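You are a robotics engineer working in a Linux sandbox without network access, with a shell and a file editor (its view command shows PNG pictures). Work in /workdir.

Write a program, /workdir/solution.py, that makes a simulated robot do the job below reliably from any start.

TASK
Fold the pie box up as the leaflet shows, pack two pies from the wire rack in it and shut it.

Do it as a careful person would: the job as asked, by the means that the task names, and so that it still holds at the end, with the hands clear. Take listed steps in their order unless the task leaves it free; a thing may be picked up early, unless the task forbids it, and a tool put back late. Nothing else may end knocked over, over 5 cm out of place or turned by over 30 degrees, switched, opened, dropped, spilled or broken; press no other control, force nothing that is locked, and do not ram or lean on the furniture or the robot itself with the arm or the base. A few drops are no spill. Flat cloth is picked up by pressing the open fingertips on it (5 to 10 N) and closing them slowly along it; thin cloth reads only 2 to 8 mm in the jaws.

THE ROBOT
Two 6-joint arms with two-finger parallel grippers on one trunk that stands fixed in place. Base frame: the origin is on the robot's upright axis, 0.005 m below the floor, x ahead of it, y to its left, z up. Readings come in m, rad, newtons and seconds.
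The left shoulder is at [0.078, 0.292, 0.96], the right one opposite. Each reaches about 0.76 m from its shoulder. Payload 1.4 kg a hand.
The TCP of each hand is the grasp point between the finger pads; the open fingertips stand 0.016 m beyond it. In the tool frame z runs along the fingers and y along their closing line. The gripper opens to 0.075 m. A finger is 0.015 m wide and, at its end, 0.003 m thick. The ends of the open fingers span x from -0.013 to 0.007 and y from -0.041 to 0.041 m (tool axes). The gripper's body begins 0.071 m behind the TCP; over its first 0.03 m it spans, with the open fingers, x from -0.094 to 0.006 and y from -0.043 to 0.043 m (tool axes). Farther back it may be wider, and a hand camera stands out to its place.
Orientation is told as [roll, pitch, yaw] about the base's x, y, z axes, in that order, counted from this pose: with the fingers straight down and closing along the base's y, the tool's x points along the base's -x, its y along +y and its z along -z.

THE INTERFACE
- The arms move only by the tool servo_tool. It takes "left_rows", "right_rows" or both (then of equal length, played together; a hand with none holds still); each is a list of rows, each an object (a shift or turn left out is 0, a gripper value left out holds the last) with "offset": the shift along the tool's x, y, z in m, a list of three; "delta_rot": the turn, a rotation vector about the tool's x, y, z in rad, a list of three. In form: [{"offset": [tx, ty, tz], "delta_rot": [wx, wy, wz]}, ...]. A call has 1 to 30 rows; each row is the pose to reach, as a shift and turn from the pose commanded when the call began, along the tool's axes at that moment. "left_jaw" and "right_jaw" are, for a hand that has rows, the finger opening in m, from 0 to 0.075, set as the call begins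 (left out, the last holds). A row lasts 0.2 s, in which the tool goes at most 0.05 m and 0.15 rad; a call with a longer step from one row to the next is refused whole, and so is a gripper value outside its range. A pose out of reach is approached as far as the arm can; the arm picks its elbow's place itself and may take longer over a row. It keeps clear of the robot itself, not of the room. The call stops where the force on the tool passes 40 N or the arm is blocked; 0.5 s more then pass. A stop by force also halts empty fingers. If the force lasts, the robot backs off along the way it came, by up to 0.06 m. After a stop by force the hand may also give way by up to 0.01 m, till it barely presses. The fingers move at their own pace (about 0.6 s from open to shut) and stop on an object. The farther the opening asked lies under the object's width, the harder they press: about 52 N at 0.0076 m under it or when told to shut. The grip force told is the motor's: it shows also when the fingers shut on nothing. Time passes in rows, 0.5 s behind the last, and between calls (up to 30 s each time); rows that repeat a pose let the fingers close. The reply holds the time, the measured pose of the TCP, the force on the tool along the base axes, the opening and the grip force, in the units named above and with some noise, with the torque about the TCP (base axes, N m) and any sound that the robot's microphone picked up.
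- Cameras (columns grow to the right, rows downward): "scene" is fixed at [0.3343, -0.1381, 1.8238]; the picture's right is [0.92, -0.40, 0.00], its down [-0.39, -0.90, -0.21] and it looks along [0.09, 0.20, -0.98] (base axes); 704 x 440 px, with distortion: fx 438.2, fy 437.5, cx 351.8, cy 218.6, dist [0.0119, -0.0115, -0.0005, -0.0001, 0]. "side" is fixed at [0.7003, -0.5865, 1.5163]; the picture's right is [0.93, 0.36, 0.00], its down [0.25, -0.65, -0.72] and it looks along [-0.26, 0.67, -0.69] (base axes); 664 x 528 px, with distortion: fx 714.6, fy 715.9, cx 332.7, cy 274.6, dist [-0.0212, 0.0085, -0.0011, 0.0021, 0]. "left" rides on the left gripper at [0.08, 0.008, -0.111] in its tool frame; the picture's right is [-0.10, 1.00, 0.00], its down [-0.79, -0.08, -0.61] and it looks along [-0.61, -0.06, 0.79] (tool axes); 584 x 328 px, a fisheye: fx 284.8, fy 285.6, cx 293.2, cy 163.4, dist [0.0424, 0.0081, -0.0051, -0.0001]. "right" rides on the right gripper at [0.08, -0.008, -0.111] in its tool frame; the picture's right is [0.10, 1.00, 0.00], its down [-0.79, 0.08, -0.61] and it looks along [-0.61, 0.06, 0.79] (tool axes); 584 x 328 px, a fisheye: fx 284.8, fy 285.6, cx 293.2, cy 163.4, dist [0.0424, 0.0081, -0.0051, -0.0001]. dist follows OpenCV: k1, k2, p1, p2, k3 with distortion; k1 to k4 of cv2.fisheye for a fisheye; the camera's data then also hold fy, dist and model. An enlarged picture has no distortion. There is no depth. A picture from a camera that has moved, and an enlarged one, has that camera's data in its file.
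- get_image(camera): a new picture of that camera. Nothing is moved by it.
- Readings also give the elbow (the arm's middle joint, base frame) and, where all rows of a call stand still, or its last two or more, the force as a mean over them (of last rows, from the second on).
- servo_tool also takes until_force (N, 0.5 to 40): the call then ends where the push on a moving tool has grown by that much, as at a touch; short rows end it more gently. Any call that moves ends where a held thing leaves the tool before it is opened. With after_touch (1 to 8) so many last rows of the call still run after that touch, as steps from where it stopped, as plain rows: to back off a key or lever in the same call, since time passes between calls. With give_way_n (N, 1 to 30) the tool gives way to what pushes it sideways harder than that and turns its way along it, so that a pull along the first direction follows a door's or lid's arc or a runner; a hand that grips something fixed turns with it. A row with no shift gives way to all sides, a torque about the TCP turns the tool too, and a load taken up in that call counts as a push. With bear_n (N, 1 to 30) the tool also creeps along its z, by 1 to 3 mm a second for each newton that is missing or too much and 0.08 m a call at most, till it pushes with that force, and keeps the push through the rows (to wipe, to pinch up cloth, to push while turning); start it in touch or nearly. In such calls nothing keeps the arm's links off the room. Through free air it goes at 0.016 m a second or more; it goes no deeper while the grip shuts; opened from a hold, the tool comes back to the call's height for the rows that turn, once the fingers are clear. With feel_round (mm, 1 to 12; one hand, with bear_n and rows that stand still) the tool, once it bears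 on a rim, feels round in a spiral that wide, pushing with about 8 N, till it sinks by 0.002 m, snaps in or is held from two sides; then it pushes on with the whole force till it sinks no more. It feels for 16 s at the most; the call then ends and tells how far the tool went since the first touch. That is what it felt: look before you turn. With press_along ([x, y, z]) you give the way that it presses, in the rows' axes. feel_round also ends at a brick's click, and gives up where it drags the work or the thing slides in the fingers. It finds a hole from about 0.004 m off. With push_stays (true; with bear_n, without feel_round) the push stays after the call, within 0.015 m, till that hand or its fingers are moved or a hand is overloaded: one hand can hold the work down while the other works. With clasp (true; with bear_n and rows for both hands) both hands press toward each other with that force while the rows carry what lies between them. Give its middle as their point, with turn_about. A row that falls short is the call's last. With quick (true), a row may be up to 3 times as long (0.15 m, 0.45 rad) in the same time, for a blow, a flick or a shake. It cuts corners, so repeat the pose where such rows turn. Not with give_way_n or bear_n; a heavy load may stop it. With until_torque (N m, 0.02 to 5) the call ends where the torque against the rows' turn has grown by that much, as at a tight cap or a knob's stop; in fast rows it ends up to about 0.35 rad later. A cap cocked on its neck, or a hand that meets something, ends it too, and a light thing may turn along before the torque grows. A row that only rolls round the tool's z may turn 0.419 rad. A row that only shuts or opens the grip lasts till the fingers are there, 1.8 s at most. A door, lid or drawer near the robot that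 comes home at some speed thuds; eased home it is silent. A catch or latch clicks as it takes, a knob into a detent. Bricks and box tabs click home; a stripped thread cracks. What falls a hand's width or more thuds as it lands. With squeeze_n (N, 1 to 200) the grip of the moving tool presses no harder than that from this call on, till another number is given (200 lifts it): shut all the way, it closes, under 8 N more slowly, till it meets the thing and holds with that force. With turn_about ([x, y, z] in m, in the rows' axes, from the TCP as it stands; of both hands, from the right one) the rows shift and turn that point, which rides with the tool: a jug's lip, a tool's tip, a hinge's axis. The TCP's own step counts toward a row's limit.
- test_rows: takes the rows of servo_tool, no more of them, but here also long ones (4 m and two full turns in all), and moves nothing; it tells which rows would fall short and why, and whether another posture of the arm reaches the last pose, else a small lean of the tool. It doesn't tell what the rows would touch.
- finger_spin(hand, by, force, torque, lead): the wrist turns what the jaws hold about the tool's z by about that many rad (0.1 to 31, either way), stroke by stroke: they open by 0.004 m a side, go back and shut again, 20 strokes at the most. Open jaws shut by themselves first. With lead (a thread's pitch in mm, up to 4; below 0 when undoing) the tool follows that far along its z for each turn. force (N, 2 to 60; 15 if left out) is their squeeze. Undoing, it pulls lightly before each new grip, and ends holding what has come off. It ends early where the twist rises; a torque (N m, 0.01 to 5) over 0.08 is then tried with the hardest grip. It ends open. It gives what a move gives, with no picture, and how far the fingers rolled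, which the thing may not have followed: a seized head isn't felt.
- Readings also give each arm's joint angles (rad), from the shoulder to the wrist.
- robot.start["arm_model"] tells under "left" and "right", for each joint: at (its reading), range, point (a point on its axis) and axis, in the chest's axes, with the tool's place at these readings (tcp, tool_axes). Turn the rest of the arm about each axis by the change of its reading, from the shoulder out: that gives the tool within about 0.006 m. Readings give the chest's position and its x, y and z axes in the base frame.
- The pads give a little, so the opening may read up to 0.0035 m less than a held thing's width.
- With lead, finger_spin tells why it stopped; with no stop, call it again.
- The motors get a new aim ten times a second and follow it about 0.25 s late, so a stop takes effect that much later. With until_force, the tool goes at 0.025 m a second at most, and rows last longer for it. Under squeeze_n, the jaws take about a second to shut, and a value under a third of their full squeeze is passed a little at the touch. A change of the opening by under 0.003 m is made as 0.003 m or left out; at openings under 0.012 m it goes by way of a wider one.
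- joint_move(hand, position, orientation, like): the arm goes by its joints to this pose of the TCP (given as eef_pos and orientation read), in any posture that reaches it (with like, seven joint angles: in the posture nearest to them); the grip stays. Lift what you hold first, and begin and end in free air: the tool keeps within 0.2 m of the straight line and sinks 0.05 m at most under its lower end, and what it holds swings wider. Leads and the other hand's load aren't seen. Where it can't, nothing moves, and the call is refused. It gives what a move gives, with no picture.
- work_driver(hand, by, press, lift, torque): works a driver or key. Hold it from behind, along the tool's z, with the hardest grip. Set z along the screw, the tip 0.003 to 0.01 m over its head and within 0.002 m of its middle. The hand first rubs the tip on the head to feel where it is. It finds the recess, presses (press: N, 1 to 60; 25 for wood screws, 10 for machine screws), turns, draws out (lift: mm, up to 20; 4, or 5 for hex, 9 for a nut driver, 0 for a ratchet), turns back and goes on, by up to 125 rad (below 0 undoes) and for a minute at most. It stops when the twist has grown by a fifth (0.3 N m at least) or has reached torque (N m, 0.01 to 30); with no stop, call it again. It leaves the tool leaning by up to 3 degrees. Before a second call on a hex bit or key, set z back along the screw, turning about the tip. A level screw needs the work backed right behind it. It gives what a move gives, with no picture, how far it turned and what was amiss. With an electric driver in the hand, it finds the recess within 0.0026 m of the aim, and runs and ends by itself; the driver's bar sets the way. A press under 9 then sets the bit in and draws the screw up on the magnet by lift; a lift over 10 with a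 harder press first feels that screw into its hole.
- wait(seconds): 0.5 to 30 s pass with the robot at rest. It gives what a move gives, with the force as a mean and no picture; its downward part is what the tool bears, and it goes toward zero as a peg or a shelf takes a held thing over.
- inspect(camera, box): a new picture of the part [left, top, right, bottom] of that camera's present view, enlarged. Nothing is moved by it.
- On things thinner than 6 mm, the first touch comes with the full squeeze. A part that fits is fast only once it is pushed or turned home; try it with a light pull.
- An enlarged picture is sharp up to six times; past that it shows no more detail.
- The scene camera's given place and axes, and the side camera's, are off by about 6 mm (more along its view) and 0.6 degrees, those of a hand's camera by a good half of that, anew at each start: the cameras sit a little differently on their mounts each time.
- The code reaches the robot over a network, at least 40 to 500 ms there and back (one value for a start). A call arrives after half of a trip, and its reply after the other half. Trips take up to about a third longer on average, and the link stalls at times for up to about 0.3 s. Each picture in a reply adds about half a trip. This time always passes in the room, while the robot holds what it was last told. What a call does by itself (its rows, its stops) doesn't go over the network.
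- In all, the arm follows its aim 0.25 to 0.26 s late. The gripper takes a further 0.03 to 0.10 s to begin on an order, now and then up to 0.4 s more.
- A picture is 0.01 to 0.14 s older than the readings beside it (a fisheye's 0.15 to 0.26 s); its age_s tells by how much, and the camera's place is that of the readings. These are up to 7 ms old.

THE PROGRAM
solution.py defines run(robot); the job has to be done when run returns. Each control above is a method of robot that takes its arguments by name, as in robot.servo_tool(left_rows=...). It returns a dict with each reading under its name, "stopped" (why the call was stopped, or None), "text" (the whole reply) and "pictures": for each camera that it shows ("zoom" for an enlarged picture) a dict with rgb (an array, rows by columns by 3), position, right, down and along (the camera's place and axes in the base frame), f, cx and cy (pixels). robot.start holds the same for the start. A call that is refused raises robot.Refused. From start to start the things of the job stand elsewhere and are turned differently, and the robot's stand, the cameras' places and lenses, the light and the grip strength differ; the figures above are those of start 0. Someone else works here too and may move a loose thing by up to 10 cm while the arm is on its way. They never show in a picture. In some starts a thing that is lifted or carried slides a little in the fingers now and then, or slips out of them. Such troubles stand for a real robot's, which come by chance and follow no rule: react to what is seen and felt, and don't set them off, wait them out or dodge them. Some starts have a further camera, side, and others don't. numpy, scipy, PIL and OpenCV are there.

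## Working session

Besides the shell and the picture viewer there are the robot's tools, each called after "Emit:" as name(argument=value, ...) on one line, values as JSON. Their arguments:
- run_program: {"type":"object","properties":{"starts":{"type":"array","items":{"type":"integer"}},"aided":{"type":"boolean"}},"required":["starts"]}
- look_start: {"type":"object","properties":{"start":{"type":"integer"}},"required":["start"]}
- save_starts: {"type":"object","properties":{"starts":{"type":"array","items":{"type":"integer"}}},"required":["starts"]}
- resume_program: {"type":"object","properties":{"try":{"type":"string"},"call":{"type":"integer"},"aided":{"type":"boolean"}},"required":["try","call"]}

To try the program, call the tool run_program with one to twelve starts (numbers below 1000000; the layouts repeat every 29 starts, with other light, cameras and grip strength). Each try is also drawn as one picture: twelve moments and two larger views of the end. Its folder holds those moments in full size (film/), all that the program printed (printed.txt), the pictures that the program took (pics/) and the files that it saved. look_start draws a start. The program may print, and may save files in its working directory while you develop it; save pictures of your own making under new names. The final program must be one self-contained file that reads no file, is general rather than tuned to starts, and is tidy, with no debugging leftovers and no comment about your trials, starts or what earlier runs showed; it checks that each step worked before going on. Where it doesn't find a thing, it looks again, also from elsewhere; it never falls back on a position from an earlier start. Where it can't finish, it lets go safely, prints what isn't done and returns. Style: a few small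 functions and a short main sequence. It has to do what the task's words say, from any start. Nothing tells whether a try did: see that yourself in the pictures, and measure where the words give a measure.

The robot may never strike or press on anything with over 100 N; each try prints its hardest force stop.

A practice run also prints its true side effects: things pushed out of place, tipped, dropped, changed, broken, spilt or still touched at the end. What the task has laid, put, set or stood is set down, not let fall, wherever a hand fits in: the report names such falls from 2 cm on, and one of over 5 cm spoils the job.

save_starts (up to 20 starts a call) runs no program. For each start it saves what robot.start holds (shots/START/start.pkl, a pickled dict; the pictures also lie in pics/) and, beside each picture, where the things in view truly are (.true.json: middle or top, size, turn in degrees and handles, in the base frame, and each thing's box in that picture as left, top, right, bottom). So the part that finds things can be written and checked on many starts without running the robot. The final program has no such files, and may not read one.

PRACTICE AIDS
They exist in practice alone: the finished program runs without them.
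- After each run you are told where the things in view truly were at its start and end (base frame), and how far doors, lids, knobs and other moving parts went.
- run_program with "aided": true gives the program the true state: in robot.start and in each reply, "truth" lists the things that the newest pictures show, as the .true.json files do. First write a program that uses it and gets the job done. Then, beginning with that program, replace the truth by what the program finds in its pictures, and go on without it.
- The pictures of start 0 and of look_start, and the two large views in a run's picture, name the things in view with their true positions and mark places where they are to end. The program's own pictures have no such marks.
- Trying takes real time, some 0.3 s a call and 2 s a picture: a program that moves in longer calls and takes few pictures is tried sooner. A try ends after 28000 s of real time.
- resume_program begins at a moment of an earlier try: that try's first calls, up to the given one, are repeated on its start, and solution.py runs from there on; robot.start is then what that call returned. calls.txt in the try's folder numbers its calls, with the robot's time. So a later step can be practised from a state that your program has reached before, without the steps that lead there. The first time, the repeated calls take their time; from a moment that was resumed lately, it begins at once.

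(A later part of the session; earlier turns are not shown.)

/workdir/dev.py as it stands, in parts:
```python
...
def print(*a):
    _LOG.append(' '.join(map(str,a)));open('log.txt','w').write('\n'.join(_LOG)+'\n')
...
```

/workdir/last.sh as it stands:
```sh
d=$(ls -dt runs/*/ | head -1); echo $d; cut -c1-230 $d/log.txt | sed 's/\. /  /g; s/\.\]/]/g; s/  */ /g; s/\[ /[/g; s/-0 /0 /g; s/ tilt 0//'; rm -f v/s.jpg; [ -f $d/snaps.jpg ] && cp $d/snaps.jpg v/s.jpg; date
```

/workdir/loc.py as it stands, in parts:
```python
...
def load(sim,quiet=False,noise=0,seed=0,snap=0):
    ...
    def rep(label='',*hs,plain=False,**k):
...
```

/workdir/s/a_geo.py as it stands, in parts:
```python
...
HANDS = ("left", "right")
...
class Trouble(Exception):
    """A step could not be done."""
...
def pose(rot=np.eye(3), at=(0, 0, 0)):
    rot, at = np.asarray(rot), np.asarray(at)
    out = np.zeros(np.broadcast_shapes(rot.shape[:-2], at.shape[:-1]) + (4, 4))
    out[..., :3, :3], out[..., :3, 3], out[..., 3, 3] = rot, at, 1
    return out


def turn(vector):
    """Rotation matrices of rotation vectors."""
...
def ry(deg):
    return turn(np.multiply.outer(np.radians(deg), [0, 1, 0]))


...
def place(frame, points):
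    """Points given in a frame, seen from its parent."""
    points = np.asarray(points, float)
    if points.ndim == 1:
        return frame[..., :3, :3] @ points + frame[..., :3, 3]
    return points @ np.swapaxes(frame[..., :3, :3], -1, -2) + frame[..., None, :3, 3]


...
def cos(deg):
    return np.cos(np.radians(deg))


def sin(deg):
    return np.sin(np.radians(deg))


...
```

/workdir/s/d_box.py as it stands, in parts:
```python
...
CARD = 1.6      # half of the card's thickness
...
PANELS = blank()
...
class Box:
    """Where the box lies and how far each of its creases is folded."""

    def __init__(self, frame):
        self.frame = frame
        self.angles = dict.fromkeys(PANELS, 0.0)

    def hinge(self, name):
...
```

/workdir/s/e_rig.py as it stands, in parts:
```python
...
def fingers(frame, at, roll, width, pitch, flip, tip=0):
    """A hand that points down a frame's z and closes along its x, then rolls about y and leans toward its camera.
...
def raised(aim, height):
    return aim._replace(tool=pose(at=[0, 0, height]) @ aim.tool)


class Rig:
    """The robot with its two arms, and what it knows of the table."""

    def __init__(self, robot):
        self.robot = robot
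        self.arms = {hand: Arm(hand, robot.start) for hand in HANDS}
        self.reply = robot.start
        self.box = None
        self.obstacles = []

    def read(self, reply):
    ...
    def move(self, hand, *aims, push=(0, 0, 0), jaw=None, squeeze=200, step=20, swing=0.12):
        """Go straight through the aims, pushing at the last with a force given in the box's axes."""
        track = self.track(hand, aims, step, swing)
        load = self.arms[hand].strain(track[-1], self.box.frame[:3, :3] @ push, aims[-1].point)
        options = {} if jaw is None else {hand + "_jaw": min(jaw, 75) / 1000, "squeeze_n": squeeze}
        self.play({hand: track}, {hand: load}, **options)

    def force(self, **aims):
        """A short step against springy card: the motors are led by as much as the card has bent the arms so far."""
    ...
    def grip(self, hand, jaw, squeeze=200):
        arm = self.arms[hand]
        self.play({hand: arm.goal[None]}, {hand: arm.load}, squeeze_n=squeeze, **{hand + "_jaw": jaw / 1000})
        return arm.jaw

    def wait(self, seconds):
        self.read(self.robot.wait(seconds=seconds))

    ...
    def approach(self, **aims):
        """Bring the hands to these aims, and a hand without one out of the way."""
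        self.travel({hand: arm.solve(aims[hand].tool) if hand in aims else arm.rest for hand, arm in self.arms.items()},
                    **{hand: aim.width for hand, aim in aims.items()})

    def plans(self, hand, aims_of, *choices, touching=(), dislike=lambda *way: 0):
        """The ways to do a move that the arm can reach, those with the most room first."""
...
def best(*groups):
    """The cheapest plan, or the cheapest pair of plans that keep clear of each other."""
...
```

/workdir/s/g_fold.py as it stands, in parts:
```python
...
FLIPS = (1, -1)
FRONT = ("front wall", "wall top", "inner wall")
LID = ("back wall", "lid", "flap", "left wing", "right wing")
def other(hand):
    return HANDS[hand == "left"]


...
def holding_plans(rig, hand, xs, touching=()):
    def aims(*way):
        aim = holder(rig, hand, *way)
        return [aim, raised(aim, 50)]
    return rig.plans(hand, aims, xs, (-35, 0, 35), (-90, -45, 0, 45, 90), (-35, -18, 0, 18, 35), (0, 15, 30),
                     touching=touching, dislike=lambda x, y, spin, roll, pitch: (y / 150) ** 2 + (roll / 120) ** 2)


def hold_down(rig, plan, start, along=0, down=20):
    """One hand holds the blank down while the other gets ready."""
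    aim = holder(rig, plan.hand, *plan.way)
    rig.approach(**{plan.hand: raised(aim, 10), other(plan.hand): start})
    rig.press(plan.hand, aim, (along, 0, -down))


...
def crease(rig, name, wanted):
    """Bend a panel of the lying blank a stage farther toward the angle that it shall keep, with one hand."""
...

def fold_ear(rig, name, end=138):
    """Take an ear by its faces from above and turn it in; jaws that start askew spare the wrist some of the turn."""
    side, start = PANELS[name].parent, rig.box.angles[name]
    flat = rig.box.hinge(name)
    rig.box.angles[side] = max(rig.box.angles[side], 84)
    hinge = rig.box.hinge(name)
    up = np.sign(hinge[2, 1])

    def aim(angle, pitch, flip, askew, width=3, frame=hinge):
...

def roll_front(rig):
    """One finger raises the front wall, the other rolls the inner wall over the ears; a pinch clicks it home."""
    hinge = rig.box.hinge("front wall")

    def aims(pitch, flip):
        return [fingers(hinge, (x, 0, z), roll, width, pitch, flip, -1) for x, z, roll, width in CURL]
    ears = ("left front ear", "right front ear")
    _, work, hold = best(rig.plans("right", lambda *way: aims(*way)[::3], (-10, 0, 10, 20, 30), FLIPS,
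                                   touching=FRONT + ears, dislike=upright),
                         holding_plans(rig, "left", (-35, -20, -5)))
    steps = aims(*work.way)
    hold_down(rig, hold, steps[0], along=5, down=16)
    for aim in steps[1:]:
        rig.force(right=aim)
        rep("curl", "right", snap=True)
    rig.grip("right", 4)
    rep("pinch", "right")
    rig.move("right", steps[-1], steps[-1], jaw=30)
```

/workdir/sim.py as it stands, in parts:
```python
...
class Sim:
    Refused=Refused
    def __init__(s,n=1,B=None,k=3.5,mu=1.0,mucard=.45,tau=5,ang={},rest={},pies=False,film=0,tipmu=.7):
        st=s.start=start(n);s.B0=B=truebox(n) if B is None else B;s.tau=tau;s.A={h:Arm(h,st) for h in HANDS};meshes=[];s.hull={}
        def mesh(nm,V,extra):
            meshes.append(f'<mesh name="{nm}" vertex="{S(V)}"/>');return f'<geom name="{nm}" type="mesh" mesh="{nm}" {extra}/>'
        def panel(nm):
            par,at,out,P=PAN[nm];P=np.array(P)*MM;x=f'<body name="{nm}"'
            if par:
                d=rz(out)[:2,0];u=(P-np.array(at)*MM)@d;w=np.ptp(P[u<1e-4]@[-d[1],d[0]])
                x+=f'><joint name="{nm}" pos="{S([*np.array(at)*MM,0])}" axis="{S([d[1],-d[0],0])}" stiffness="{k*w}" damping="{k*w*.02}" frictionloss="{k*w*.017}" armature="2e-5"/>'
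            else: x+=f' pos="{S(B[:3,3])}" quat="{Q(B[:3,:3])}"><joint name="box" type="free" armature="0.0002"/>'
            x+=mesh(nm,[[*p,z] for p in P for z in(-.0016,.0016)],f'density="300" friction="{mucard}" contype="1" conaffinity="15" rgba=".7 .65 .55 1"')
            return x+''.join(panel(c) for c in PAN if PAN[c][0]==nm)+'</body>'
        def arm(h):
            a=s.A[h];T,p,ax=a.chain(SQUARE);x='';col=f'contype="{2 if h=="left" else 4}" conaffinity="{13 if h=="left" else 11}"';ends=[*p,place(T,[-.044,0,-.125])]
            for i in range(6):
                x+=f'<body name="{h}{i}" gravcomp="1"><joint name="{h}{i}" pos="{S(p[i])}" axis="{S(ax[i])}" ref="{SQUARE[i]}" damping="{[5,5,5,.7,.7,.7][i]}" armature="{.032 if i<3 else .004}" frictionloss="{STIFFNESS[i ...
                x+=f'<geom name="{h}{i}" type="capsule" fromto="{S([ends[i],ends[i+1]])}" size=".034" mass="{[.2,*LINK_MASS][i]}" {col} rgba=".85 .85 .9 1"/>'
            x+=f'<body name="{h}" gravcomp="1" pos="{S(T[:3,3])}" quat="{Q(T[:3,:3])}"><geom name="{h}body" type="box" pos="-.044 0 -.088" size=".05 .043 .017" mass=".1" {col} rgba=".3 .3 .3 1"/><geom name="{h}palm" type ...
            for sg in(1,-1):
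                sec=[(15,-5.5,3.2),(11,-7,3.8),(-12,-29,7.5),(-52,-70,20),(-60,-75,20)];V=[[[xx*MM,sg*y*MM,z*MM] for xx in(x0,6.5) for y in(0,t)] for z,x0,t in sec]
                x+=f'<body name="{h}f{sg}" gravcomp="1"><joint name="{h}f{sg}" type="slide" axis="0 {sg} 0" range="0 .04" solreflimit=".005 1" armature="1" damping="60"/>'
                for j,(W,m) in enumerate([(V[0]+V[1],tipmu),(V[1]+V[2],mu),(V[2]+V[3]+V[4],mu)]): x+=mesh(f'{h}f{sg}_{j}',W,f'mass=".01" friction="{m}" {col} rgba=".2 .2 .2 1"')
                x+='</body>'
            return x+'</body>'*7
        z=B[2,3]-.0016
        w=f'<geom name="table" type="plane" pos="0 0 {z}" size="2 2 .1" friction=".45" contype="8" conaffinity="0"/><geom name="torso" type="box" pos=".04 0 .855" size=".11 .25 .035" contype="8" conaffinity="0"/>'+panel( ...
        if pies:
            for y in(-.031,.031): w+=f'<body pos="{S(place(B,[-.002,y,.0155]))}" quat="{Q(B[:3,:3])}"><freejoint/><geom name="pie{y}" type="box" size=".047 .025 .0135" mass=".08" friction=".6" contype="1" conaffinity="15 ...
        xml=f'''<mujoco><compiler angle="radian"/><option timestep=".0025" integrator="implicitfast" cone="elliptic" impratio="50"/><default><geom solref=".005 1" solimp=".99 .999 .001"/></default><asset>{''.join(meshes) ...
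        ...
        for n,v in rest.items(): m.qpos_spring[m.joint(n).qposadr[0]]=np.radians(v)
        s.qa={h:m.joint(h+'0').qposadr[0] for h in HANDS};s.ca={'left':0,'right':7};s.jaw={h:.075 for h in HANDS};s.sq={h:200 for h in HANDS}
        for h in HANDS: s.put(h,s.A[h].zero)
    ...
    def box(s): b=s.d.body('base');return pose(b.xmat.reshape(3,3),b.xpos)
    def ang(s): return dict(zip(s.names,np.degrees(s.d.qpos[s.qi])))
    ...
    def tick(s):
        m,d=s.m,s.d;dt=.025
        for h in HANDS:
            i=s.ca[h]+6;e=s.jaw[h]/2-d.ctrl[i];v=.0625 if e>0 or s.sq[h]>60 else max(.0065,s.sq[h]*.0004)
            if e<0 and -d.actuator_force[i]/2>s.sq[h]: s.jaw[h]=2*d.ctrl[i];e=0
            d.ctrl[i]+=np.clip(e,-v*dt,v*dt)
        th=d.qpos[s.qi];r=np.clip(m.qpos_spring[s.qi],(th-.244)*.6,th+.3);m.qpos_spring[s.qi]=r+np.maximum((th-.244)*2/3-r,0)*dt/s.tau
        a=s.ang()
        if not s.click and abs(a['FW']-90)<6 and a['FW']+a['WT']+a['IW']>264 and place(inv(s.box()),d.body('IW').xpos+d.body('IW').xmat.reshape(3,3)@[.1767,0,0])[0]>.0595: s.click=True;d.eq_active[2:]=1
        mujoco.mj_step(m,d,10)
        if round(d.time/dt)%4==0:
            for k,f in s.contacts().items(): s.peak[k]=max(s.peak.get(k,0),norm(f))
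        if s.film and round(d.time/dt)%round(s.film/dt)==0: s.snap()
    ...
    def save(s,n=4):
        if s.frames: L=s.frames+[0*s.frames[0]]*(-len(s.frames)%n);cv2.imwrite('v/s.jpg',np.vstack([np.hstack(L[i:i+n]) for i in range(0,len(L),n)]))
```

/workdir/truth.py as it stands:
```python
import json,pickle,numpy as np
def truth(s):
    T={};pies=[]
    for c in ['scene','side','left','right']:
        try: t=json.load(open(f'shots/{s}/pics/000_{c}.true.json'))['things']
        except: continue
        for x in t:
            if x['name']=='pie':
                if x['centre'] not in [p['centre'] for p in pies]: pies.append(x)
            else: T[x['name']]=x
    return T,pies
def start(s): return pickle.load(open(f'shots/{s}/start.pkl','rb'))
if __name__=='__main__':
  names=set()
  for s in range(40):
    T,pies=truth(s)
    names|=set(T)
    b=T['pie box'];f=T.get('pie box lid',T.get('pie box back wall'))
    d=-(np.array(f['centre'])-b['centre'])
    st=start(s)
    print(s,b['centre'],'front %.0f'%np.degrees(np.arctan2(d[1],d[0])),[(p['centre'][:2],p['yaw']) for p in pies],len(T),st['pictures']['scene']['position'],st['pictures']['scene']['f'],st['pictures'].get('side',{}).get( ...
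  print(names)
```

```bash
cd /workdir && sh last.sh
```

```text
runs/034_start1/
resume 479.5 479.1
plan 0.71 [('r', 0.16, (0, -1)), ('l', 0.09, (-20, 0, 45, -18, 15))]
curl t494 [0 0 0] -0/0 |LS81 RS80 LB79 RB78 LF78 RF74 FW10 |e[1 0 0] w0 F[1 4 -2]
curl t495 [-1 0 0] -0/0 |FW15 |e[6 0 -6] w15 F[1 1 -4]
curl t497 [-1 0 0] -0/0 |FW30 WT7 IW6 |e[2 1 -1] w30 F[4 8 -4]
curl t498 [-1 0 0] -0/0 |FW43 |e[2 0 -1] w40 F[2 2 -4]
curl t500 [-1 0 0] -0/0 |LS78 RS76 LF81 RF80 FW60 |e[3 1 1] w47 F[2 1 -3]
curl t501 [-1 0 0] -0/0 |LF86 RF85 FW76 |e[-1 1 3] w48 F[3 -3 -1]
curl t503 [-1 0 0] -0/0 |LF91 RF92 FW91 |e[-2 1 4] w47 F[3 -10 3]
curl t504 [-1 0 0] -0/0 |LF110 RF106 FW94 WT10 |e[9 2 1] w47 F[4 -4 1]
curl t506 [-1 0 0] -0/0 |LS69 RS73 LF136 RF147 FW102 WT18 IW10 |e[2 2 9] w47 F[7 -3 5]
curl t508 [-1 0 0] -0/0 |RS69 LF144 FW105 WT49 |e[-4 3 9] w44 F[8 -10 7]
curl t509 [-1 0 0] -0/0 |LS65 RS65 LF154 RF154 FW108 WT62 |e[-6 2 11] w44 F[6 -6 10]
curl t510 [-1 0 0] -0/0 |LS62 RS62 LF171 RF171 WT103 IW8 |e[-11 2 0] w40 F[2 -6 8]
curl t512 [-1 0 0] -0/0 |WT110 |e[-11 1 -1] w36 F[4 -7 8]
curl t513 [-1 0 0] -0/0 |WT120 |e[-10 1 4] w30 F[-8 5 8]
NOTE ['stopped in row 1 (right hand): the held thing left the tool; the commanded pose is now the measured one']
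stop t514 [-1 0 1] 1/1 |LF159 RF159 FW76 WT154 IW4 |e[0 -2 2] w0 F[-3 -2 6] |e[-1 -1 0] w20 F[-4 10 1]
curl t516 [0 0 0] 1/0 |LF157 RF157 FW72 IW6 |e[14 4 6] w24 F[4 -9 10]
curl t518 [0 1 0] 1/0 |WT160 IW0 |e[5 2 6] w20 F[-5 9 11]
curl t519 [0 1 0] 1/0 | |e[3 2 6] w20 F[6 -5 14]
pinch t520 [0 1 0] 1/0 | |e[3 2 6] w20 F[4 -3 16]
look t530 [0 0 0] 0/0 |WT156 IW4
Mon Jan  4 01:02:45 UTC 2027
```

View /workdir/v/s.jpg

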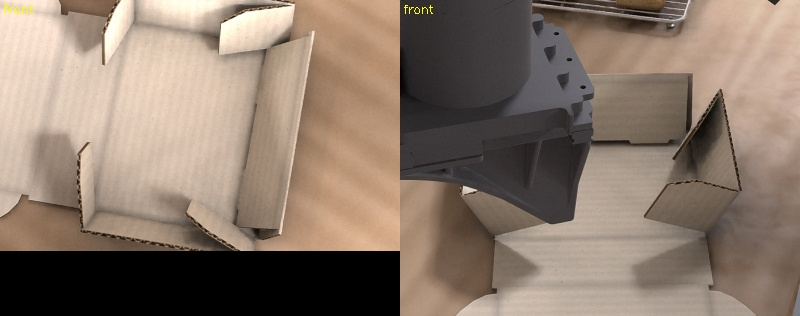

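```bash
cd /workdir
python3 - <<'E'
s=open('/workdir/sim.py').read()
s=s.replace("k=3.5,mu","k=7.3,mu").replace('damping="{k*w*.02}" frictionloss="{k*w*.017}"','damping="{k*w*.01}" frictionloss="{k*w*.008}"')
s=s.replace("        s.qa={h:","        s.thmax=m.qpos_spring[s.qi]/.64+.244;s.ji=[m.joint(n).id for n in s.names];s.My=m.jnt_stiffness[s.ji]*.244\n        s.qa={h:")
a=s.index("        th=d.qpos[s.qi];r=");b=s.index("        a=s.ang()")
s=s[:a]+"""        th=d.qpos[s.qi];s.thmax=np.maximum(s.thmax,th);el=.244+.4*(s.thmax-.244);r=np.clip(m.qpos_spring[s.qi],th-el,th+el);m.qpos_spring[s.qi]=r+np.maximum((th-.244)*2/3-r,0)*dt/s.tau;m.jnt_stiffness[s.ji]=s.My/el
"""+s[b:]
open('/workdir/sim.py','w').write(s)

s=open('/workdir/s/d_box.py').read()
s=s.replace('''    def __init__(self, frame):
        self.frame = frame
        self.angles = dict.fromkeys(PANELS, 0.0)
''','''    def __init__(self, frame, angles={}):
        self.frame = frame
        self.angles = {**dict.fromkeys(PANELS, 0.0), **angles}

    def folded(self, angles, part=1):
        """The same box with some creases taken that part of the way to new angles."""
        return Box(self.frame, {name: now + part * (angles.get(name, now) - now) for name, now in self.angles.items()})
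''')
open('/workdir/s/d_box.py','w').write(s)

s=open('/workdir/s/g_fold.py').read()
a=s.index('def fold_ear')
s=s[:a]+'''def sprung(angle):
    """The angle that a crease keeps after it was held at this one."""
    return 0.63 * (angle - 14)


def turn_panel(rig, name, end, grips, spots, before={}, during={}):
    """Take a panel by its faces and turn it about its crease while the other hand holds the blank down.

    A grip tells how far from the crease and how far along it the fingers end, and from which side they come.
    Jaws that start askew turn the panel as they shut, which spares the wrist some of the turn.
    """
    start = rig.box.angles[name]

    def aim(box, grip, flip, askew, width=3):
        angle, (radius, along, side) = box.angles[name], grip
        return fingers(box.hinge(name), (radius * cos(angle), along, radius * sin(angle)), max(angle, askew) - 90, width,
                       side * flip, flip)

    def aims(grip, flip, askew, count=5):
        taken = rig.box.folded({**before, name: max(start, askew)})
        return [aim(rig.box, grip, flip, askew, 34 + 0.8 * askew)] + [
            aim(taken.folded({**during, name: end}, part), grip, flip, askew) for part in np.linspace(0, 1, count)]
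    options = []
    for hand in HANDS:
        turning = rig.plans(hand, aims, grips, FLIPS, (0, 25, 45), touching=(name, PANELS[name].parent, *during),
                            dislike=lambda grip, flip, askew: grips.index(grip) / 20 + askew / 150)
        if turning:
            options.append(best(turning, holding_plans(rig, other(hand), spots)))
    if not options:
        raise Trouble("out of reach")
    _, work, hold = min(options, key=lambda option: option[0])
    ready, taken, *turned = aims(*work.way, 10)
    hold_down(rig, hold, drawn_back(ready, 45), down=16)
    rig.move(work.hand, ready)
    rep("ready", work.hand, snap=True)
    rig.move(work.hand, taken, step=8, jaw=20 + work.way[2] / 4)
    rig.grip(work.hand, 0)
    rep("shut", work.hand)
    rig.move(work.hand, *turned, swing=0.13)
    rig.wait(3)
    rep("turned", work.hand, snap=True)
    held, rig.box = rig.box.folded({**before, **during, name: end}), rig.box.folded({name: sprung(end)})
    eased = [aim(held.folded(rig.box.angles, part), *work.way) for part in np.linspace(0, 1, 9)]
    rig.move(work.hand, *eased, swing=0.14)
    rig.grip(work.hand, 16)
    rig.move(work.hand, drawn_back(eased[-1], 45))


def fold_ear(rig, name):
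    side, up = PANELS[name].parent, np.sign(rig.box.hinge(name)[2, 1])
    turn_panel(rig, name, 140, [(40, 0, up * (90 + lean)) for lean in (0, -10, 10, -20, 20, -30)],
               (-200, -150, -95, -30, 30, 95, 160), before={side: max(rig.box.angles[side], 84)})


def break_inner_wall(rig):
    turn_panel(rig, "inner wall", 105, [(18, 0, side) for side in (0, 15, -15, 30, -30)], (-35, -20, -5),
               during={"front wall": 8, "wall top": 8})


def raise_front(rig):
    """Lift the front by pushing on its edge, then get a finger under it and stand it up."""
    hinge, length = rig.box.hinge("front wall"), 104.8

    def aim(angle, radius, pitch, flip, roll=-18, width=75):
        return fingers(hinge, (radius * cos(angle), 0, radius * sin(angle) - 1), roll, width, pitch, flip, 1)

    def pushes(*way):
        return [aim(angle, radius, *way, -40, 0) for angle, radius in
                [(15, 130), (2, 122), (2, 104), (15, 90), (35, 75), (55, 60), (70, 48), (79, 42)]]
    _, work, hold = best(rig.plans("right", lambda *way: [aim(0, length + 10, *way), aim(45, length, *way), *pushes(*way)[1::3]],
                                   (-10, 0, 10, 20, 30), FLIPS, touching=FRONT, dislike=upright),
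                         holding_plans(rig, "left", (-20, 0, 20)))
    hold_down(rig, hold, raised(aim(0, length + 10, *work.way), 10), along=3)
    if rig.box.angles["front wall"] < 8:
        rig.move("right", aim(0, length + 8, *work.way), push=(0, 0, -2), step=3)
        rig.move("right", aim(0, length, *work.way), push=(-6, 0, -1.5), step=2)
        for angle in (9, 18, 27, 36, 48):
            rig.move("right", aim(angle, length, *work.way), push=ry(-angle) @ [-5, 0, angle / 19], step=6)
        rep("lift", "right")
    rig.move("right", *pushes(*work.way)[:3], step=10, jaw=0)
    for push in pushes(*work.way)[3:]:
        rig.force(right=push)
        rep("up", "right")
    rig.move("right", aim(35, 60, *work.way, -50, 0), aim(30, 130, *work.way, -40, 0), step=10)
    rig.box.angles["front wall"] = sprung(86)


# The right hand's upper fingertip (x, z), its roll and its opening, from the front wall's crease.
CURL = [(70, 70, -45, 55), (35, 70, -45, 55), (10, 74, -45, 55), (-8, 76, -45, 52), (-22, 73, -42, 48), (-30, 62, -33, 46),
        (-34, 51, -22, 44), (-34, 42, -12, 41), (-33, 34, -5, 37), (-29, 28, 0, 32), (-23, 23, 0, 26), (-17, 20, 0, 19),
        (-9, 18, 0, 10)]


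'''+s[s.index('def roll_front'):]
open('/workdir/s/g_fold.py','w').write(s)
s=open('/workdir/s/e_rig.py').read()
s=s.replace('''class Rig:''','''def drawn_back(aim, way):
    return aim._replace(tool=aim.tool @ pose(at=[0, 0, -way]))


class Rig:''')
open('/workdir/s/e_rig.py','w').write(s)
E
cat > x.py <<'E'
from loc import *
sim=Sim(1,rest=dict(RS=80,LS=80,RF=75,LF=75,RB=75,LB=75,FW=10));G,rig=load(sim,snap=1)
sim.views=[dict(az=8,el=12,at=(.07,0,.06),sc=1200,hide=('rightcam','rightstalk','right1','right2','right0','LS'))]
for f in('raise_front','break_inner_wall','roll_front'):
    G[f](rig);rig.approach();G['look'](rig);G['rep']('rest')
sim.frames=sim.frames[:2]+sim.frames[3::2];sim.save();print({k:round(v) for k,v in sim.peak.items() if v>3 and 'f1' not in k[1] and 'f-1' not in k[1] and k[0]!='table'})
E
python3 x.py
```

```text
plan 0.27 [('r', 0.19, (10, -1)), ('l', 0.07, (-20, 0, -45, 0, 30))]
up t15 [5 -1 0] -1/0 |FW15 WT2 |e[17 1 -5] w-0 |base:lf1 16 base:lf-1 17 IW:rf1 6
up t17 [-8 0 0] -1/0 |FW30 WT9 IW8 |e[6 3 2] w-0 |base:lf1 25 base:lf-1 27 IW:rf1 7
up t19 [-26 0 0] -1/0 |FW43 |e[-4 3 7] w-0 |base:lf1 17 base:lf-1 18 IW:rf1 6
up t20 [-41 0 0] -1/0 |FW37 |e[4 4 4] w-0 |base:lf1 17 base:lf-1 19 IW:rf1 10
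up t21 [-48 0 0] -1/0 |FW34 |e[9 5 5] w-0 |base:lf1 18 base:lf-1 19 IW:rf1 15
rest t32 [-48 0 0] -1/0 |FW17 WT-0 IW-0 |
plan 103.62 [('l', 0.83, ((18, 0, -15), -1, 45)), ('r', 0.38, (-5, -35, 0, -18, 30))]
plan 100.44 [('r', 1.08, ((18, 0, -30), -1, 45)), ('l', 0.12, (-35, 0, -45, -18, 0))]
ready t44 [-48 1 0] -1/0 | |e[-1 0 0] w70 |base:lf1 24
shut t46 [-50 4 0] -2/0 |WT16 IW26 |e[3 2 10] w3 |base:lf1 28 IW:rf1 62 IW:rf-1 66
turned t51 [-48 6 4] -1/3 |FW26 WT10 IW56 BW3 |e[3 5 42] w10 |base:lf1 56 IW:rf1 66 IW:rf-1 42 lbody:rpalm 48
rest t63 [-47 7 0] -1/0 |FW17 WT2 IW33 BW-0 |
plan 3.16 [('r', 0.26, (30, -1)), ('l', 0.11, (-5, 0, 45, -18, 15))]
curl t77 [-47 7 0] -1/0 | |e[0 3 4] w55 |base:lf1 20
curl t79 [-47 7 0] -1/0 |FW22 IW35 |e[11 3 -5] w55 |base:lf1 30 IW:rf-1 2
curl t80 [-47 7 0] -1/0 |FW30 IW33 |e[22 6 -11] w52 |base:lf1 30 IW:rf-1 7
curl t81 [-48 8 0] -1/0 |FW33 |e[31 7 -15] w49 |base:lf1 36 WT:rf-1 15 IW:rf-1 13
curl t82 [-53 7 0] -1/0 |FW83 WT-1 IW29 LS77 LF88 RS77 RF88 |e[-9 3 4] w50 |base:lf1 34 FW:rf-1 13 IW:rf1 4
curl t84 [-53 7 0] -1/0 |FW81 WT3 IW40 |e[-5 3 6] w47 |base:lf1 31 FW:rf-1 17 IW:rf1 11
curl t85 [-53 7 0] -1/0 |WT6 IW48 |e[-5 3 7] w44 |base:lf1 25 FW:rf-1 17 IW:rf1 12
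curl t86 [-53 7 0] -1/0 |FW84 WT4 IW53 |e[-6 3 10] w42 |base:lf1 27 FW:rf-1 26 WT:rf-1 4 IW:rf1 28
curl t87 [-53 7 0] -1/0 |FW87 WT1 IW56 |e[-9 3 14] w42 |base:lf1 31 FW:rf-1 42 WT:rf-1 19 IW:rf1 53
curl t88 [-53 7 0] -1/0 | |e[-12 3 18] w41 |base:lf1 25 FW:rf-1 37 WT:rf-1 21 IW:rf1 61
curl t89 [-53 7 0] -1/0 |FW82 WT6 |e[-10 3 21] w41 |base:lf1 22 FW:rf-1 27 WT:rf-1 35 IW:rf1 61
curl t90 [-55 8 0] -1/0 |FW64 IW40 LF83 RF83 |e[15 2 6] w18 |base:lf1 28 FW:rf1 8 WT:rf-1 18 rpalm:IW 30 IW:rf1 40 IW:rf-1 20
pinch t91 [-55 8 0] -1/0 |FW74 WT2 IW25 LF86 RF86 |e[9 2 11] w11 |base:lf1 24 FW:rf1 9 WT:rf-1 12 rpalm:IW 38 IW:rf1 34 IW:rf-1 15
rest t100 [-78 7 0] -1/0 |FW44 IW33 LF77 RF77 |
{('leftbody', 'rightpalm'): 60, ('rightpalm', 'IW'): 276}
```

```bash
cd /workdir && python3 - <<'E'
s=open('/workdir/s/g_fold.py').read()
s=s.replace("[(15, 130), (2, 122), (2, 104), (15, 90), (35, 75), (55, 60), (70, 48), (79, 42)]","[(15, 130), (2, 122), (3, 96), (15, 88), (32, 88), (50, 88), (66, 88), (78, 88), (86, 88)]")
s=s.replace("rig.move(\"right\", aim(35, 60, *work.way, -50, 0), aim(30, 130, *work.way, -40, 0), step=10)","rig.move(\"right\", *pushes(*work.way)[:-5:-1], aim(35, 125, *work.way, -40, 0), step=10)")
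s=s.replace("(0, 15, -15, 30, -30)], (-35, -20, -5),","(0, 15, -15, 30, -30)], (-140, -100),")
open('/workdir/s/g_fold.py','w').write(s)
E
python3 x.py
```

```text
plan 0.24 [('r', 0.15, (10, -1)), ('l', 0.07, (-20, 0, -45, 0, 30))]
up t15 [5 -1 0] -1/0 |FW14 |e[19 1 -5] w-0 |base:lf1 16 base:lf-1 17 IW:rf1 9
up t17 [0 0 0] -1/0 |FW35 WT9 IW8 |e[-9 3 6] w-0 |base:lf1 15 base:lf-1 16
up t19 [-1 -1 0] -1/0 |FW48 WT6 IW5 LF78 RF78 |e[-3 0 -6] w-0 |base:lf1 9 base:lf-1 8 IW:rf1 4
up t20 [-1 -1 0] -1/0 |FW63 LS77 LF82 RS77 RF82 |e[0 -1 -5] w-0 |base:lf1 8 base:lf-1 7 IW:rf1 4
up t21 [-2 -1 0] -1/0 |FW76 LF86 RF86 |e[-1 -2 2] w-0 |base:lf1 17 base:lf-1 15 IW:rf1 3
up t22 [-2 -1 0] -1/0 |FW84 LF88 RF88 |e[-2 -2 4] w-0 |base:lf1 17 base:lf-1 16 IW:rf1 3
rest t33 [-3 -2 0] -1/0 |FW41 WT-0 IW-0 LS80 LF76 RS80 RF76 |
plan 4.09 [('l', 2.27, ((18, 0, 0), -1, 45)), ('r', 0.45, (-140, 0, 45, -35, 30))]
plan 0.81 [('r', 0.75, ((18, 0, -30), -1, 0)), ('l', 0.06, (-140, 0, 45, 0, 15))]
ready t47 [-3 -2 0] -1/0 | |e[-1 0 1] w34 |LID:lf1 11 LID:lf-1 9
shut t49 [-3 -2 0] -1/0 | |e[0 1 1] w3 |IW:rf1 52 IW:rf-1 52 LID:lf1 12 LID:lf-1 10
turned t56 [-3 -2 0] -1/0 |FW28 WT12 IW81 |e[-7 1 20] w3 |IW:rf1 51 IW:rf-1 53 LID:lf1 12 LID:lf-1 11
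rest t68 [-3 -2 0] -1/0 |FW42 WT0 IW43 |
plan 0.78 [('r', 0.26, (30, -1)), ('l', 0.11, (-20, 0, 45, -18, 15))]
curl t81 [-3 -2 0] -1/0 |FW48 WT2 IW48 |e[2 5 5] w55 |base:lf1 30
curl t83 [-3 -1 0] -1/0 |FW59 WT5 IW59 LS78 LF81 RS77 RF81 |e[1 6 6] w55 |base:lf1 3 IW:rf1 3
curl t84 [-4 -1 0] -1/0 |FW46 WT0 IW43 LF77 RF77 |e[3 0 -8] w52 |base:lf1 31
curl t85 [-4 -1 0] -1/0 |FW55 LF80 RF80 |e[10 -5 -8] w48 |base:lf1 14 FW:rf-1 4
curl t86 [-4 -1 0] -1/0 |FW60 |e[9 -6 -9] w48 |base:lf1 29 FW:rf-1 1 WT:rf-1 9
curl t88 [-4 -1 0] -1/0 |FW70 LF84 RF84 |e[6 -5 -3] w44 |base:lf1 20 FW:rf-1 4 WT:rf-1 2
curl t89 [-4 -1 0] -1/0 |FW78 LF87 RF87 |e[2 -5 -1] w42 |base:lf1 30 FW:rf-1 4 WT:rf-1 10
curl t90 [-4 -1 0] -1/0 |FW84 |e[1 -3 3] w38 |base:lf1 30 WT:rf-1 9
curl t91 [-4 -1 0] -1/0 |FW88 LF89 RF89 |e[-2 -3 6] w33 |base:lf1 30 WT:rf-1 13
curl t92 [-5 0 0] -1/0 |WT-2 IW34 |e[-4 2 12] w28 |base:lf1 30 WT:rf-1 21 IW:rf1 9
curl t93 [-8 2 0] -0/0 |FW84 IW31 LS80 RS80 |e[0 14 15] w21 |base:lf1 31 WT:rf-1 16 IW:rf1 5
curl t94 [-8 2 0] -0/0 |FW74 WT-4 LF86 RF86 |e[13 21 15] w12 |base:lf1 31 IW:rf1 3 IW:rf-1 17
pinch t95 [-8 2 0] -0/0 |FW84 WT-8 IW16 LF88 RS77 RF88 |e[4 26 19] w6 |base:lf1 31 FW:RF 8 IW:rf1 8 IW:rf-1 20 RF:rf1 12
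rest t104 [-34 -10 0] -4/0 |FW46 WT0 IW43 LF77 RS79 RF77 |
{('FW', 'RF'): 8}
```

```bash
cd /workdir && python3 - <<'E'
s=open('/workdir/s/g_fold.py').read()
s=s.replace('''    rig.wait(3)
    rep("turned"''','''    for _ in range(2):
        rig.force(**{work.hand: turned[-1]})
    rig.wait(2)
    rep("turned"''')
a=s.index("# The right hand's upper")
s=s[:a]+'''def span(box, wall, name, radius, roll, pitch, flip):
    """One fingertip on the outer face of a panel, the other against the wall that bears it."""
    hinge, lean = box.hinge(wall), box.angles[wall]
    x, _, z = place(inv(hinge) @ box.hinge(name) @ pose(ry(-box.angles[name])), (radius, 0, -CARD))
    return fingers(hinge, (x, 0, z), roll, (z * cos(lean) - x * sin(lean) + CARD) / sin(lean - roll), pitch, flip, -1)


# Angles of front wall, wall top and inner wall on their way home, and the roll of the hand.
CURL = [(55, 3, 60, -45), (65, 6, 70, -45), (72, 9, 82, -45), (78, 11, 95, -35), (81, 14, 108, -24), (84, 25, 112, -14),
        (87, 40, 112, -7), (89, 60, 105, -3), (90, 80, 96, 0)]


def roll_front(rig):
    """One finger holds the front wall up, the other rolls the inner wall over the ears; a pinch clicks it home."""
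    def aims(*way):
        return [span(rig.box.folded(dict(zip(FRONT, angles))), "front wall", "inner wall", 32, roll, *way)
                for *angles, roll in [(-45,)] + CURL]
    _, work, hold = best(rig.plans("right", lambda *way: aims(*way)[::3], (-10, 0, 10, 20, 30), FLIPS,
                                   touching=FRONT + ("left front ear", "right front ear"), dislike=upright),
                         holding_plans(rig, "left", (-35, -20, -5)))
    steps = aims(*work.way)
    hold_down(rig, hold, drawn_back(steps[0], 25), along=5, down=16)
    for aim in steps:
        rig.force(right=aim)
        rep("curl", "right", snap=True)
    rig.grip("right", 4)
    rep("pinch", "right")
    rig.move("right", steps[-1], steps[-1], jaw=30)
'''
open('/workdir/s/g_fold.py','w').write(s)
E
python3 x.py | tail -22
```

```text
up t22 [-2 -1 0] -1/0 |FW84 LF88 RF88 |e[-2 -2 4] w-0 |base:lf1 17 base:lf-1 16 IW:rf1 3
rest t33 [-3 -2 0] -1/0 |FW41 WT-0 IW-0 LS80 LF76 RS80 RF76 |
plan 4.09 [('l', 2.27, ((18, 0, 0), -1, 45)), ('r', 0.45, (-140, 0, 45, -35, 30))]
plan 0.81 [('r', 0.75, ((18, 0, -30), -1, 0)), ('l', 0.06, (-140, 0, 45, 0, 15))]
ready t47 [-3 -2 0] -1/0 | |e[-1 0 1] w34 |LID:lf1 11 LID:lf-1 9
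shut t49 [-3 -2 0] -1/0 | |e[0 1 1] w3 |IW:rf1 52 IW:rf-1 52 LID:lf1 12 LID:lf-1 10
turned t57 [-3 -2 0] -1/0 |FW11 WT11 IW100 |e[-1 1 3] w3 |IW:rf1 51 IW:rf-1 54 LID:lf1 12 LID:lf-1 11
rest t69 [-3 -2 0] -1/0 |FW42 WT0 IW54 |
plan 0.47 [('r', 0.06, (10, -1)), ('l', 0.11, (-20, 0, 45, -18, 15))]
curl t81 [-3 -2 0] -1/0 | |e[2 3 3] w27 |base:lf1 30
curl t82 [-3 -2 0] -1/0 |FW51 WT3 IW65 LF78 RF78 |e[2 3 3] w30 |base:lf1 30 IW:rf1 2
curl t84 [-3 -1 0] -1/0 |FW57 WT6 IW71 LS78 LF80 RS77 RF80 |e[1 3 8] w35 |base:lf1 30 IW:rf-1 6
curl t85 [-4 -1 0] -1/0 |FW67 IW73 LF84 RF83 |e[-1 4 24] w38 |base:lf1 25 IW:rf-1 12
curl t86 [-4 -1 0] -1/0 |FW90 WT10 IW80 LF92 RF92 |e[-22 3 29] w38 |base:lf1 20 IW:rf-1 17
curl t87 [-4 -1 0] -1/0 |IW86 LF90 RF90 |e[-18 4 28] w31 |base:lf1 19 IW:LF 4 IW:rf-1 23
curl t89 [-4 -1 0] -1/0 |WT12 IW89 |e[-17 4 29] w27 |base:lf1 19 FW:LF 1 FW:RF 1 IW:LF 9 IW:RF 8 IW:rf-1 30
curl t90 [-3 -1 0] -1/0 |IW91 LS80 RS80 |e[-15 4 31] w21 |base:lf1 19 FW:LF 2 FW:RF 2 WT:LF 2 WT:RF 2 IW:LF 16 IW:RF 15 IW:rf-1 39
curl t91 [-3 -1 0] -1/0 |IW94 |e[-14 4 34] w16 |base:lf1 19 FW:LF 3 FW:RF 3 WT:LF 4 WT:RF 4 IW:LF 25 IW:RF 24 IW:rf-1 48
curl t92 [-3 -1 0] -1/0 |WT14 IW96 |e[-14 5 36] w11 |base:lf1 19 FW:LF 3 FW:RF 3 WT:LF 7 WT:RF 7 IW:LF 35 IW:RF 34 IW:rf-1 58
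pinch t93 [-3 -1 0] -1/0 | |e[-10 5 35] w3 |base:lf1 19 FW:LF 3 FW:RF 3 WT:LF 8 WT:RF 8 IW:LF 35 IW:RF 35 IW:rf-1 58
rest t102 [-8 -2 0] -1/0 |FW48 WT1 IW54 LF79 RF79 |
{('FW', 'LF'): 4, ('FW', 'RF'): 4, ('WT', 'LF'): 8, ('WT', 'RF'): 8, ('IW', 'LF'): 36, ('IW', 'RF'): 35}
```

```bash
cd /workdir && python3 - <<'E'
s=open('/workdir/s/g_fold.py').read()
s=s.replace("def span(box, wall, name, radius, roll, pitch, flip):","def span(box, wall, name, radius, roll, gap, pitch, flip):").replace("+ CARD) / sin(lean - roll), pitch","+ CARD) / sin(lean - roll) + gap, pitch")
a=s.index("CURL = [");b=s.index("def roll_front")
s=s[:a]+'''CURL = [(52, 3, 62, -45, 20), (58, 6, 74, -45, 20), (62, 9, 88, -45, 18), (66, 11, 102, -45, 8), (76, 13, 104, -38, 0),
        (82, 16, 110, -28, 0), (85, 27, 112, -16, 0), (87, 42, 112, -8, 0), (89, 60, 105, -3, 0), (90, 80, 96, 0, 0)]


'''+s[b:]
s=s.replace("32, roll, *way)","32, roll, gap, *way)").replace("for *angles, roll in [(-45,)]","for *angles, roll, gap in [(-45, 20)]")
open('/workdir/s/g_fold.py','w').write(s)
E
sed -i "s/FW=10/FW=44,IW=54/; s/('raise_front','break_inner_wall','roll_front')/('roll_front',)/; s/sim.frames=sim.frames\[:2\]+sim.frames\[3::2\];//" x.py; python3 x.py
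```

```text
plan 0.27 [('r', 0.05, (10, -1)), ('l', 0.11, (-20, 0, 45, -18, 15))]
curl t11 [0 0 0] 0/0 |LF77 RF77 |e[0 2 4] w47 |base:lf1 30
curl t12 [0 0 0] 0/0 |FW50 WT3 IW63 LS78 RS78 |e[1 3 4] w51 |base:lf1 32 IW:rf1 2
curl t13 [0 0 0] 0/0 |FW55 WT5 IW73 LF80 RF80 |e[-1 3 5] w54 |base:lf1 32 IW:rf1 4
curl t14 [-1 0 0] 0/0 |FW44 WT0 IW55 LF77 RF77 |e[-1 1 -4] w54 |base:lf1 31
curl t16 [-1 0 0] 0/0 | |e[2 -5 -4] w43 |base:lf1 31
curl t17 [0 0 0] 0/0 |FW53 LF79 RF79 |e[9 -4 -3] w40 |base:lf1 20 FW:rf-1 7 WT:rf-1 21 IW:rf1 28
curl t18 [0 1 0] 0/0 |FW63 LF82 RF82 |e[7 -4 1] w40 |base:lf1 25 FW:rf-1 8 WT:rf-1 35 IW:rf1 44
curl t19 [0 1 0] 0/0 |FW72 LF85 RF85 |e[3 -4 3] w39 |base:lf1 25 FW:rf-1 6 WT:rf-1 56 IW:rf1 62
curl t20 [0 1 0] 0/0 |FW76 WT3 |e[1 -4 6] w39 |base:lf1 27 WT:rf-1 62 IW:rf1 63
curl t22 [1 1 0] 0/0 |IW58 |e[3 -3 7] w38 |base:lf1 25 WT:rf-1 62 IW:rf1 64
curl t22 [1 1 0] 0/0 |FW73 IW62 |e[4 -4 9] w38 |base:lf1 21 WT:rf-1 62 IW:rf1 64
pinch t23 [1 1 0] 0/0 | |e[6 -3 9] w37 |base:lf1 19 WT:rf-1 63 IW:rf1 65
rest t32 [-32 -1 0] 1/0 |FW43 WT-0 IW54 LF77 RF77 |
{}
```

```bash
cd /workdir && python3 - <<'E'
s=open('/workdir/s/g_fold.py').read()
a=s.index("def span(");b=s.index("def roll_front")
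s=s[:a]+'''# The right hand's upper fingertip (x, z), its roll and its opening, from the front wall's crease.
CURL = [(52, 61, -68, 42), (35, 63, -68, 42), (20, 66, -68, 42), (8, 68, -68, 42), (-2, 69, -68, 42), (-12, 67, -60, 42),
        (-19, 61, -47, 38), (-22, 52, -34, 34), (-22, 43, -20, 29), (-20, 35, -10, 24), (-16, 28, -4, 19), (-10, 23, 0, 12)]


'''+s[b:]
a=s.index("    def aims(*way):\n        return [span");b=s.index("    _, work, hold = best(rig.plans(\"right\", lambda *way: aims(*way)[::3]")
s=s[:a]+'''    def aims(*way):
        return [fingers(rig.box.hinge("front wall"), (x, 0, z), roll, width, *way, -1) for x, z, roll, width in CURL]
'''+s[b:]
open('/workdir/s/g_fold.py','w').write(s)
E
python3 x.py
```

```text
plan 0.22 [('r', 0.09, (10, -1)), ('l', 0.11, (-20, 0, 45, -18, 15))]
curl t11 [0 0 0] 0/0 | |e[-2 0 2] w42 |base:lf1 37
curl t13 [0 0 0] 0/0 |FW46 IW57 LF77 RF77 |e[2 1 2] w42 |base:lf1 36
curl t14 [0 0 0] 0/0 |FW54 WT3 IW64 LS78 RS78 |e[1 2 5] w42 |base:lf1 32 IW:rf1 3
curl t15 [0 0 0] 0/0 |FW58 WT5 IW71 LF81 RF81 |e[0 3 6] w42 |base:lf1 22 IW:rf1 4
curl t16 [0 1 0] 0/0 |FW65 LF83 RF83 |e[4 4 3] w42 |base:lf1 37 FW:rf-1 4 IW:rf1 5
curl t17 [0 1 0] 0/0 |FW73 IW74 LF85 RF85 |e[3 4 3] w42 |base:lf1 8 FW:rf-1 5 IW:rf1 4
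curl t19 [-2 1 0] 0/0 |FW82 WT7 IW79 LF88 RF88 |e[-2 4 3] w39 |base:lf1 34 IW:rf1 5
curl t20 [-3 1 0] 0/0 |FW86 WT10 IW85 |e[-4 4 7] w34 |base:lf1 31 IW:rf1 7
curl t22 [-4 1 0] 0/0 |FW89 WT12 IW91 LS80 RS80 |e[-6 4 11] w29 |base:lf1 26 IW:rf1 9
curl t23 [-5 0 0] 0/0 |WT14 IW102 LF90 RF90 |e[-6 4 14] w25 |base:lf1 24 FW:rf-1 3 WT:LF 2 WT:RF 2 IW:LF 4 IW:RF 4 IW:rf1 14
curl t24 [-5 0 0] 0/0 |IW110 LS82 RS82 |e[-7 4 18] w22 |base:lf1 20 FW:rf-1 16 WT:LF 17 WT:RF 17 IW:LF 32 IW:RF 33 IW:rf1 27
curl t25 [-5 0 0] 0/0 |IW115 |e[-9 4 22] w20 |base:lf1 20 FW:LF 2 FW:RF 2 FW:rf-1 41 WT:LF 50 WT:RF 50 IW:LF 83 IW:RF 83 IW:rf1 52
pinch t26 [-5 0 0] 0/0 | |e[-9 4 22] w20 |base:lf1 20 FW:LF 3 FW:RF 3 FW:rf-1 49 WT:LF 46 WT:RF 46 WT:rf-1 3 IW:LF 67 IW:RF 67 IW:rf1 56
rest t35 [438 -221 227] -42/10 |WT17 IW124 BW-2 LS88 RS88 |FW:LF 4 FW:RF 4 FW:rf-1 22 IW:LF 6 IW:RF 6 IW:rf1 22
{('FW', 'LF'): 5, ('FW', 'RF'): 6, ('IW', 'LF'): 110, ('IW', 'RF'): 110, ('WT', 'LF'): 53, ('WT', 'RF'): 53}
```

```bash
cd /workdir && python3 - <<'E'
s=open('/workdir/s/g_fold.py').read()
a=s.index("def break_inner_wall");b=s.index("def raise_front")
s=s[:a]+'''def fork(rig, name, spots, lowered, end):
    """Slip loose jaws over a panel till one fingertip is just past its crease, and roll the hand about that tip."""
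    parent = PANELS[name].parent
    start = rig.box.angles[name]

    def aims(side, flip, count=4):
        return [fingers(rig.box.folded({parent: lowered}, part).hinge(name), (-4, 0, CARD), start - 90 + part * (end - start),
                        14, side * flip, flip, -1) for part in np.linspace(0, 1, count)]

    def ready(side, flip):
        return fingers(rig.box.hinge(name), (-4, 0, 0), start - 90, 40, side * flip, flip)
    work, hold = pair(rig, lambda *way: [drawn_back(ready(*way), 70), *aims(*way)], ((0, 15, -15, 30, -30), FLIPS), spots,
                      touching=FRONT if name in FRONT else LID, dislike=upright)
    steps = aims(*work.way, 8)
    hold_down(rig, hold, drawn_back(ready(*work.way), 70), down=16)
    rig.move(work.hand, ready(*work.way))
    rig.move(work.hand, *steps[:4], jaw=14)
    for aim in steps[4:] + steps[-1:]:
        rig.force(**{work.hand: aim})
        rep("fork", work.hand, snap=True)
    rig.wait(2)
    rig.move(work.hand, *steps[:3:-1])
    rig.move(work.hand, drawn_back(steps[4], 25), jaw=30, step=8)
    rig.move(work.hand, drawn_back(steps[4], 80))
    rig.box.angles[name] = sprung(end)


def break_wall_top(rig):
    fork(rig, "wall top", (-140, -100), 6, 112)


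'''+s[b:]
a=s.index("    options = []\n    for hand in HANDS:\n        turning");b=s.index("    ready, taken, *turned")
s=s[:a]+'''    work, hold = pair(rig, aims, (grips, FLIPS, (0, 25, 45)), spots, touching=(name, PANELS[name].parent),
                      dislike=lambda grip, flip, askew: grips.index(grip) / 20 + askew / 150)
'''+s[b:]
s=s.replace("def hold_down(",'''def pair(rig, aims_of, choices, spots, **options):
    """The best plans for either hand to do a move while the other holds the blank down at one of the spots."""
    works = [rig.plans(hand, aims_of, *choices, **options) for hand in HANDS]
    pairs = [best(work, holding_plans(rig, other(work[0].hand), spots)) for work in works if work]
    if not pairs:
        raise Trouble("out of reach")
    return min(pairs, key=lambda plans: plans[0])[1:]


def hold_down(''')
open('/workdir/s/g_fold.py','w').write(s)
E
sed -i "s/FW=44,IW=54/FW=44/; s/('roll_front',)/('break_wall_top','roll_front')/" x.py; python3 x.py
```

```text
plan 2.73 [('r', 2.67, (-30, -1)), ('l', 0.06, (-140, 0, 45, 0, 15))]
fork t15 [0 0 0] 0/0 |WT19 IW12 LF77 RF77 |e[-11 3 15] w15 |FW:rf1 16 IW:rf-1 6 LID:lf1 12 LID:lf-1 10
fork t16 [0 0 0] 0/0 |FW21 WT57 |e[-1 3 3] w15 |FW:rf1 15 IW:rf-1 6 LID:lf1 12 LID:lf-1 10
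fork t18 [0 0 0] 0/0 |FW18 WT71 LF75 RF75 |e[-2 3 5] w15 |FW:rf1 15 IW:rf-1 5 LID:lf1 12 LID:lf-1 11
fork t19 [0 0 0] 0/0 |FW12 WT81 IW16 |e[2 4 6] w15 |FW:rf1 17 WT:rf1 12 IW:rf-1 6 LID:lf1 15 LID:lf-1 14
fork t20 [0 0 1] 0/0 | |e[2 4 6] w15 |FW:rf1 16 WT:rf1 11 IW:rf-1 6 LID:lf1 14 LID:lf-1 13
rest t34 [0 0 0] 0/0 |FW43 WT43 IW1 |
plan 0.22 [('r', 0.09, (10, -1)), ('l', 0.11, (-20, 0, 45, -18, 15))]
curl t47 [0 0 0] 0/0 | |e[2 2 2] w42 |base:lf1 30
curl t48 [0 0 0] 0/0 |FW47 WT46 LF77 RF77 |e[1 2 2] w42 |base:lf1 33 IW:rf1 1
curl t49 [0 0 0] 0/0 |FW55 WT52 IW4 LS78 LF80 RS78 RF80 |e[2 2 4] w42 |base:lf1 30 IW:rf1 2
curl t50 [0 0 0] 0/0 |FW63 WT56 LF82 RF82 |e[1 2 3] w42 |base:lf1 35 IW:rf1 4
curl t51 [0 0 0] 0/0 |FW70 WT59 LF84 RF84 |e[2 2 2] w42 |base:lf1 30 IW:rf1 3
curl t53 [0 0 0] 0/0 |FW76 WT62 IW6 LF86 RF86 |e[1 3 2] w42 |base:lf1 30 IW:rf1 4
curl t54 [-1 1 0] 0/0 |FW81 WT65 LS82 LF88 RS82 RF88 |e[0 3 5] w38 |base:lf1 38 IW:rf1 5
curl t56 [-3 1 0] 0/0 |FW84 WT72 IW10 LS85 RS85 |e[-3 3 9] w34 |base:lf1 31 IW:LF 2 IW:RF 2 IW:rf1 7
curl t57 [-5 1 0] 1/0 |FW89 WT77 LF95 RF95 |e[-7 4 12] w29 |base:lf1 26 WT:LF 2 WT:RF 2 IW:rf1 10
curl t58 [-5 1 0] 1/0 |WT88 IW12 LS89 LF90 RS89 RF90 |e[-8 4 15] w25 |base:lf1 24 FW:rf-1 3 WT:LF 2 WT:RF 2 IW:rf1 13
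curl t59 [-6 1 0] 1/0 |WT97 |e[-8 4 19] w21 |base:lf1 25 FW:rf-1 8 WT:LF 7 WT:RF 7 IW:rf1 18
curl t60 [-6 1 0] 1/0 |IW24 |e[-9 4 23] w18 |base:lf1 21 FW:LF 2 FW:RF 2 FW:rf-1 28 WT:LF 14 WT:RF 13 IW:rf1 32
pinch t61 [-6 1 0] 1/0 |WT99 IW38 |e[-7 4 23] w14 |base:lf1 20 FW:rf-1 49 WT:LF 12 WT:RF 12 IW:rf1 49
rest t70 [460 -226 174] -50/35 |WT86 IW47 |FW:LF 3 FW:RF 3 FW:rf-1 11 IW:LF 5 IW:RF 4 IW:rf1 11
{('FW', 'LF'): 6, ('FW', 'RF'): 3, ('IW', 'RF'): 6, ('IW', 'LF'): 6, ('WT', 'LF'): 24, ('WT', 'RF'): 19}
```

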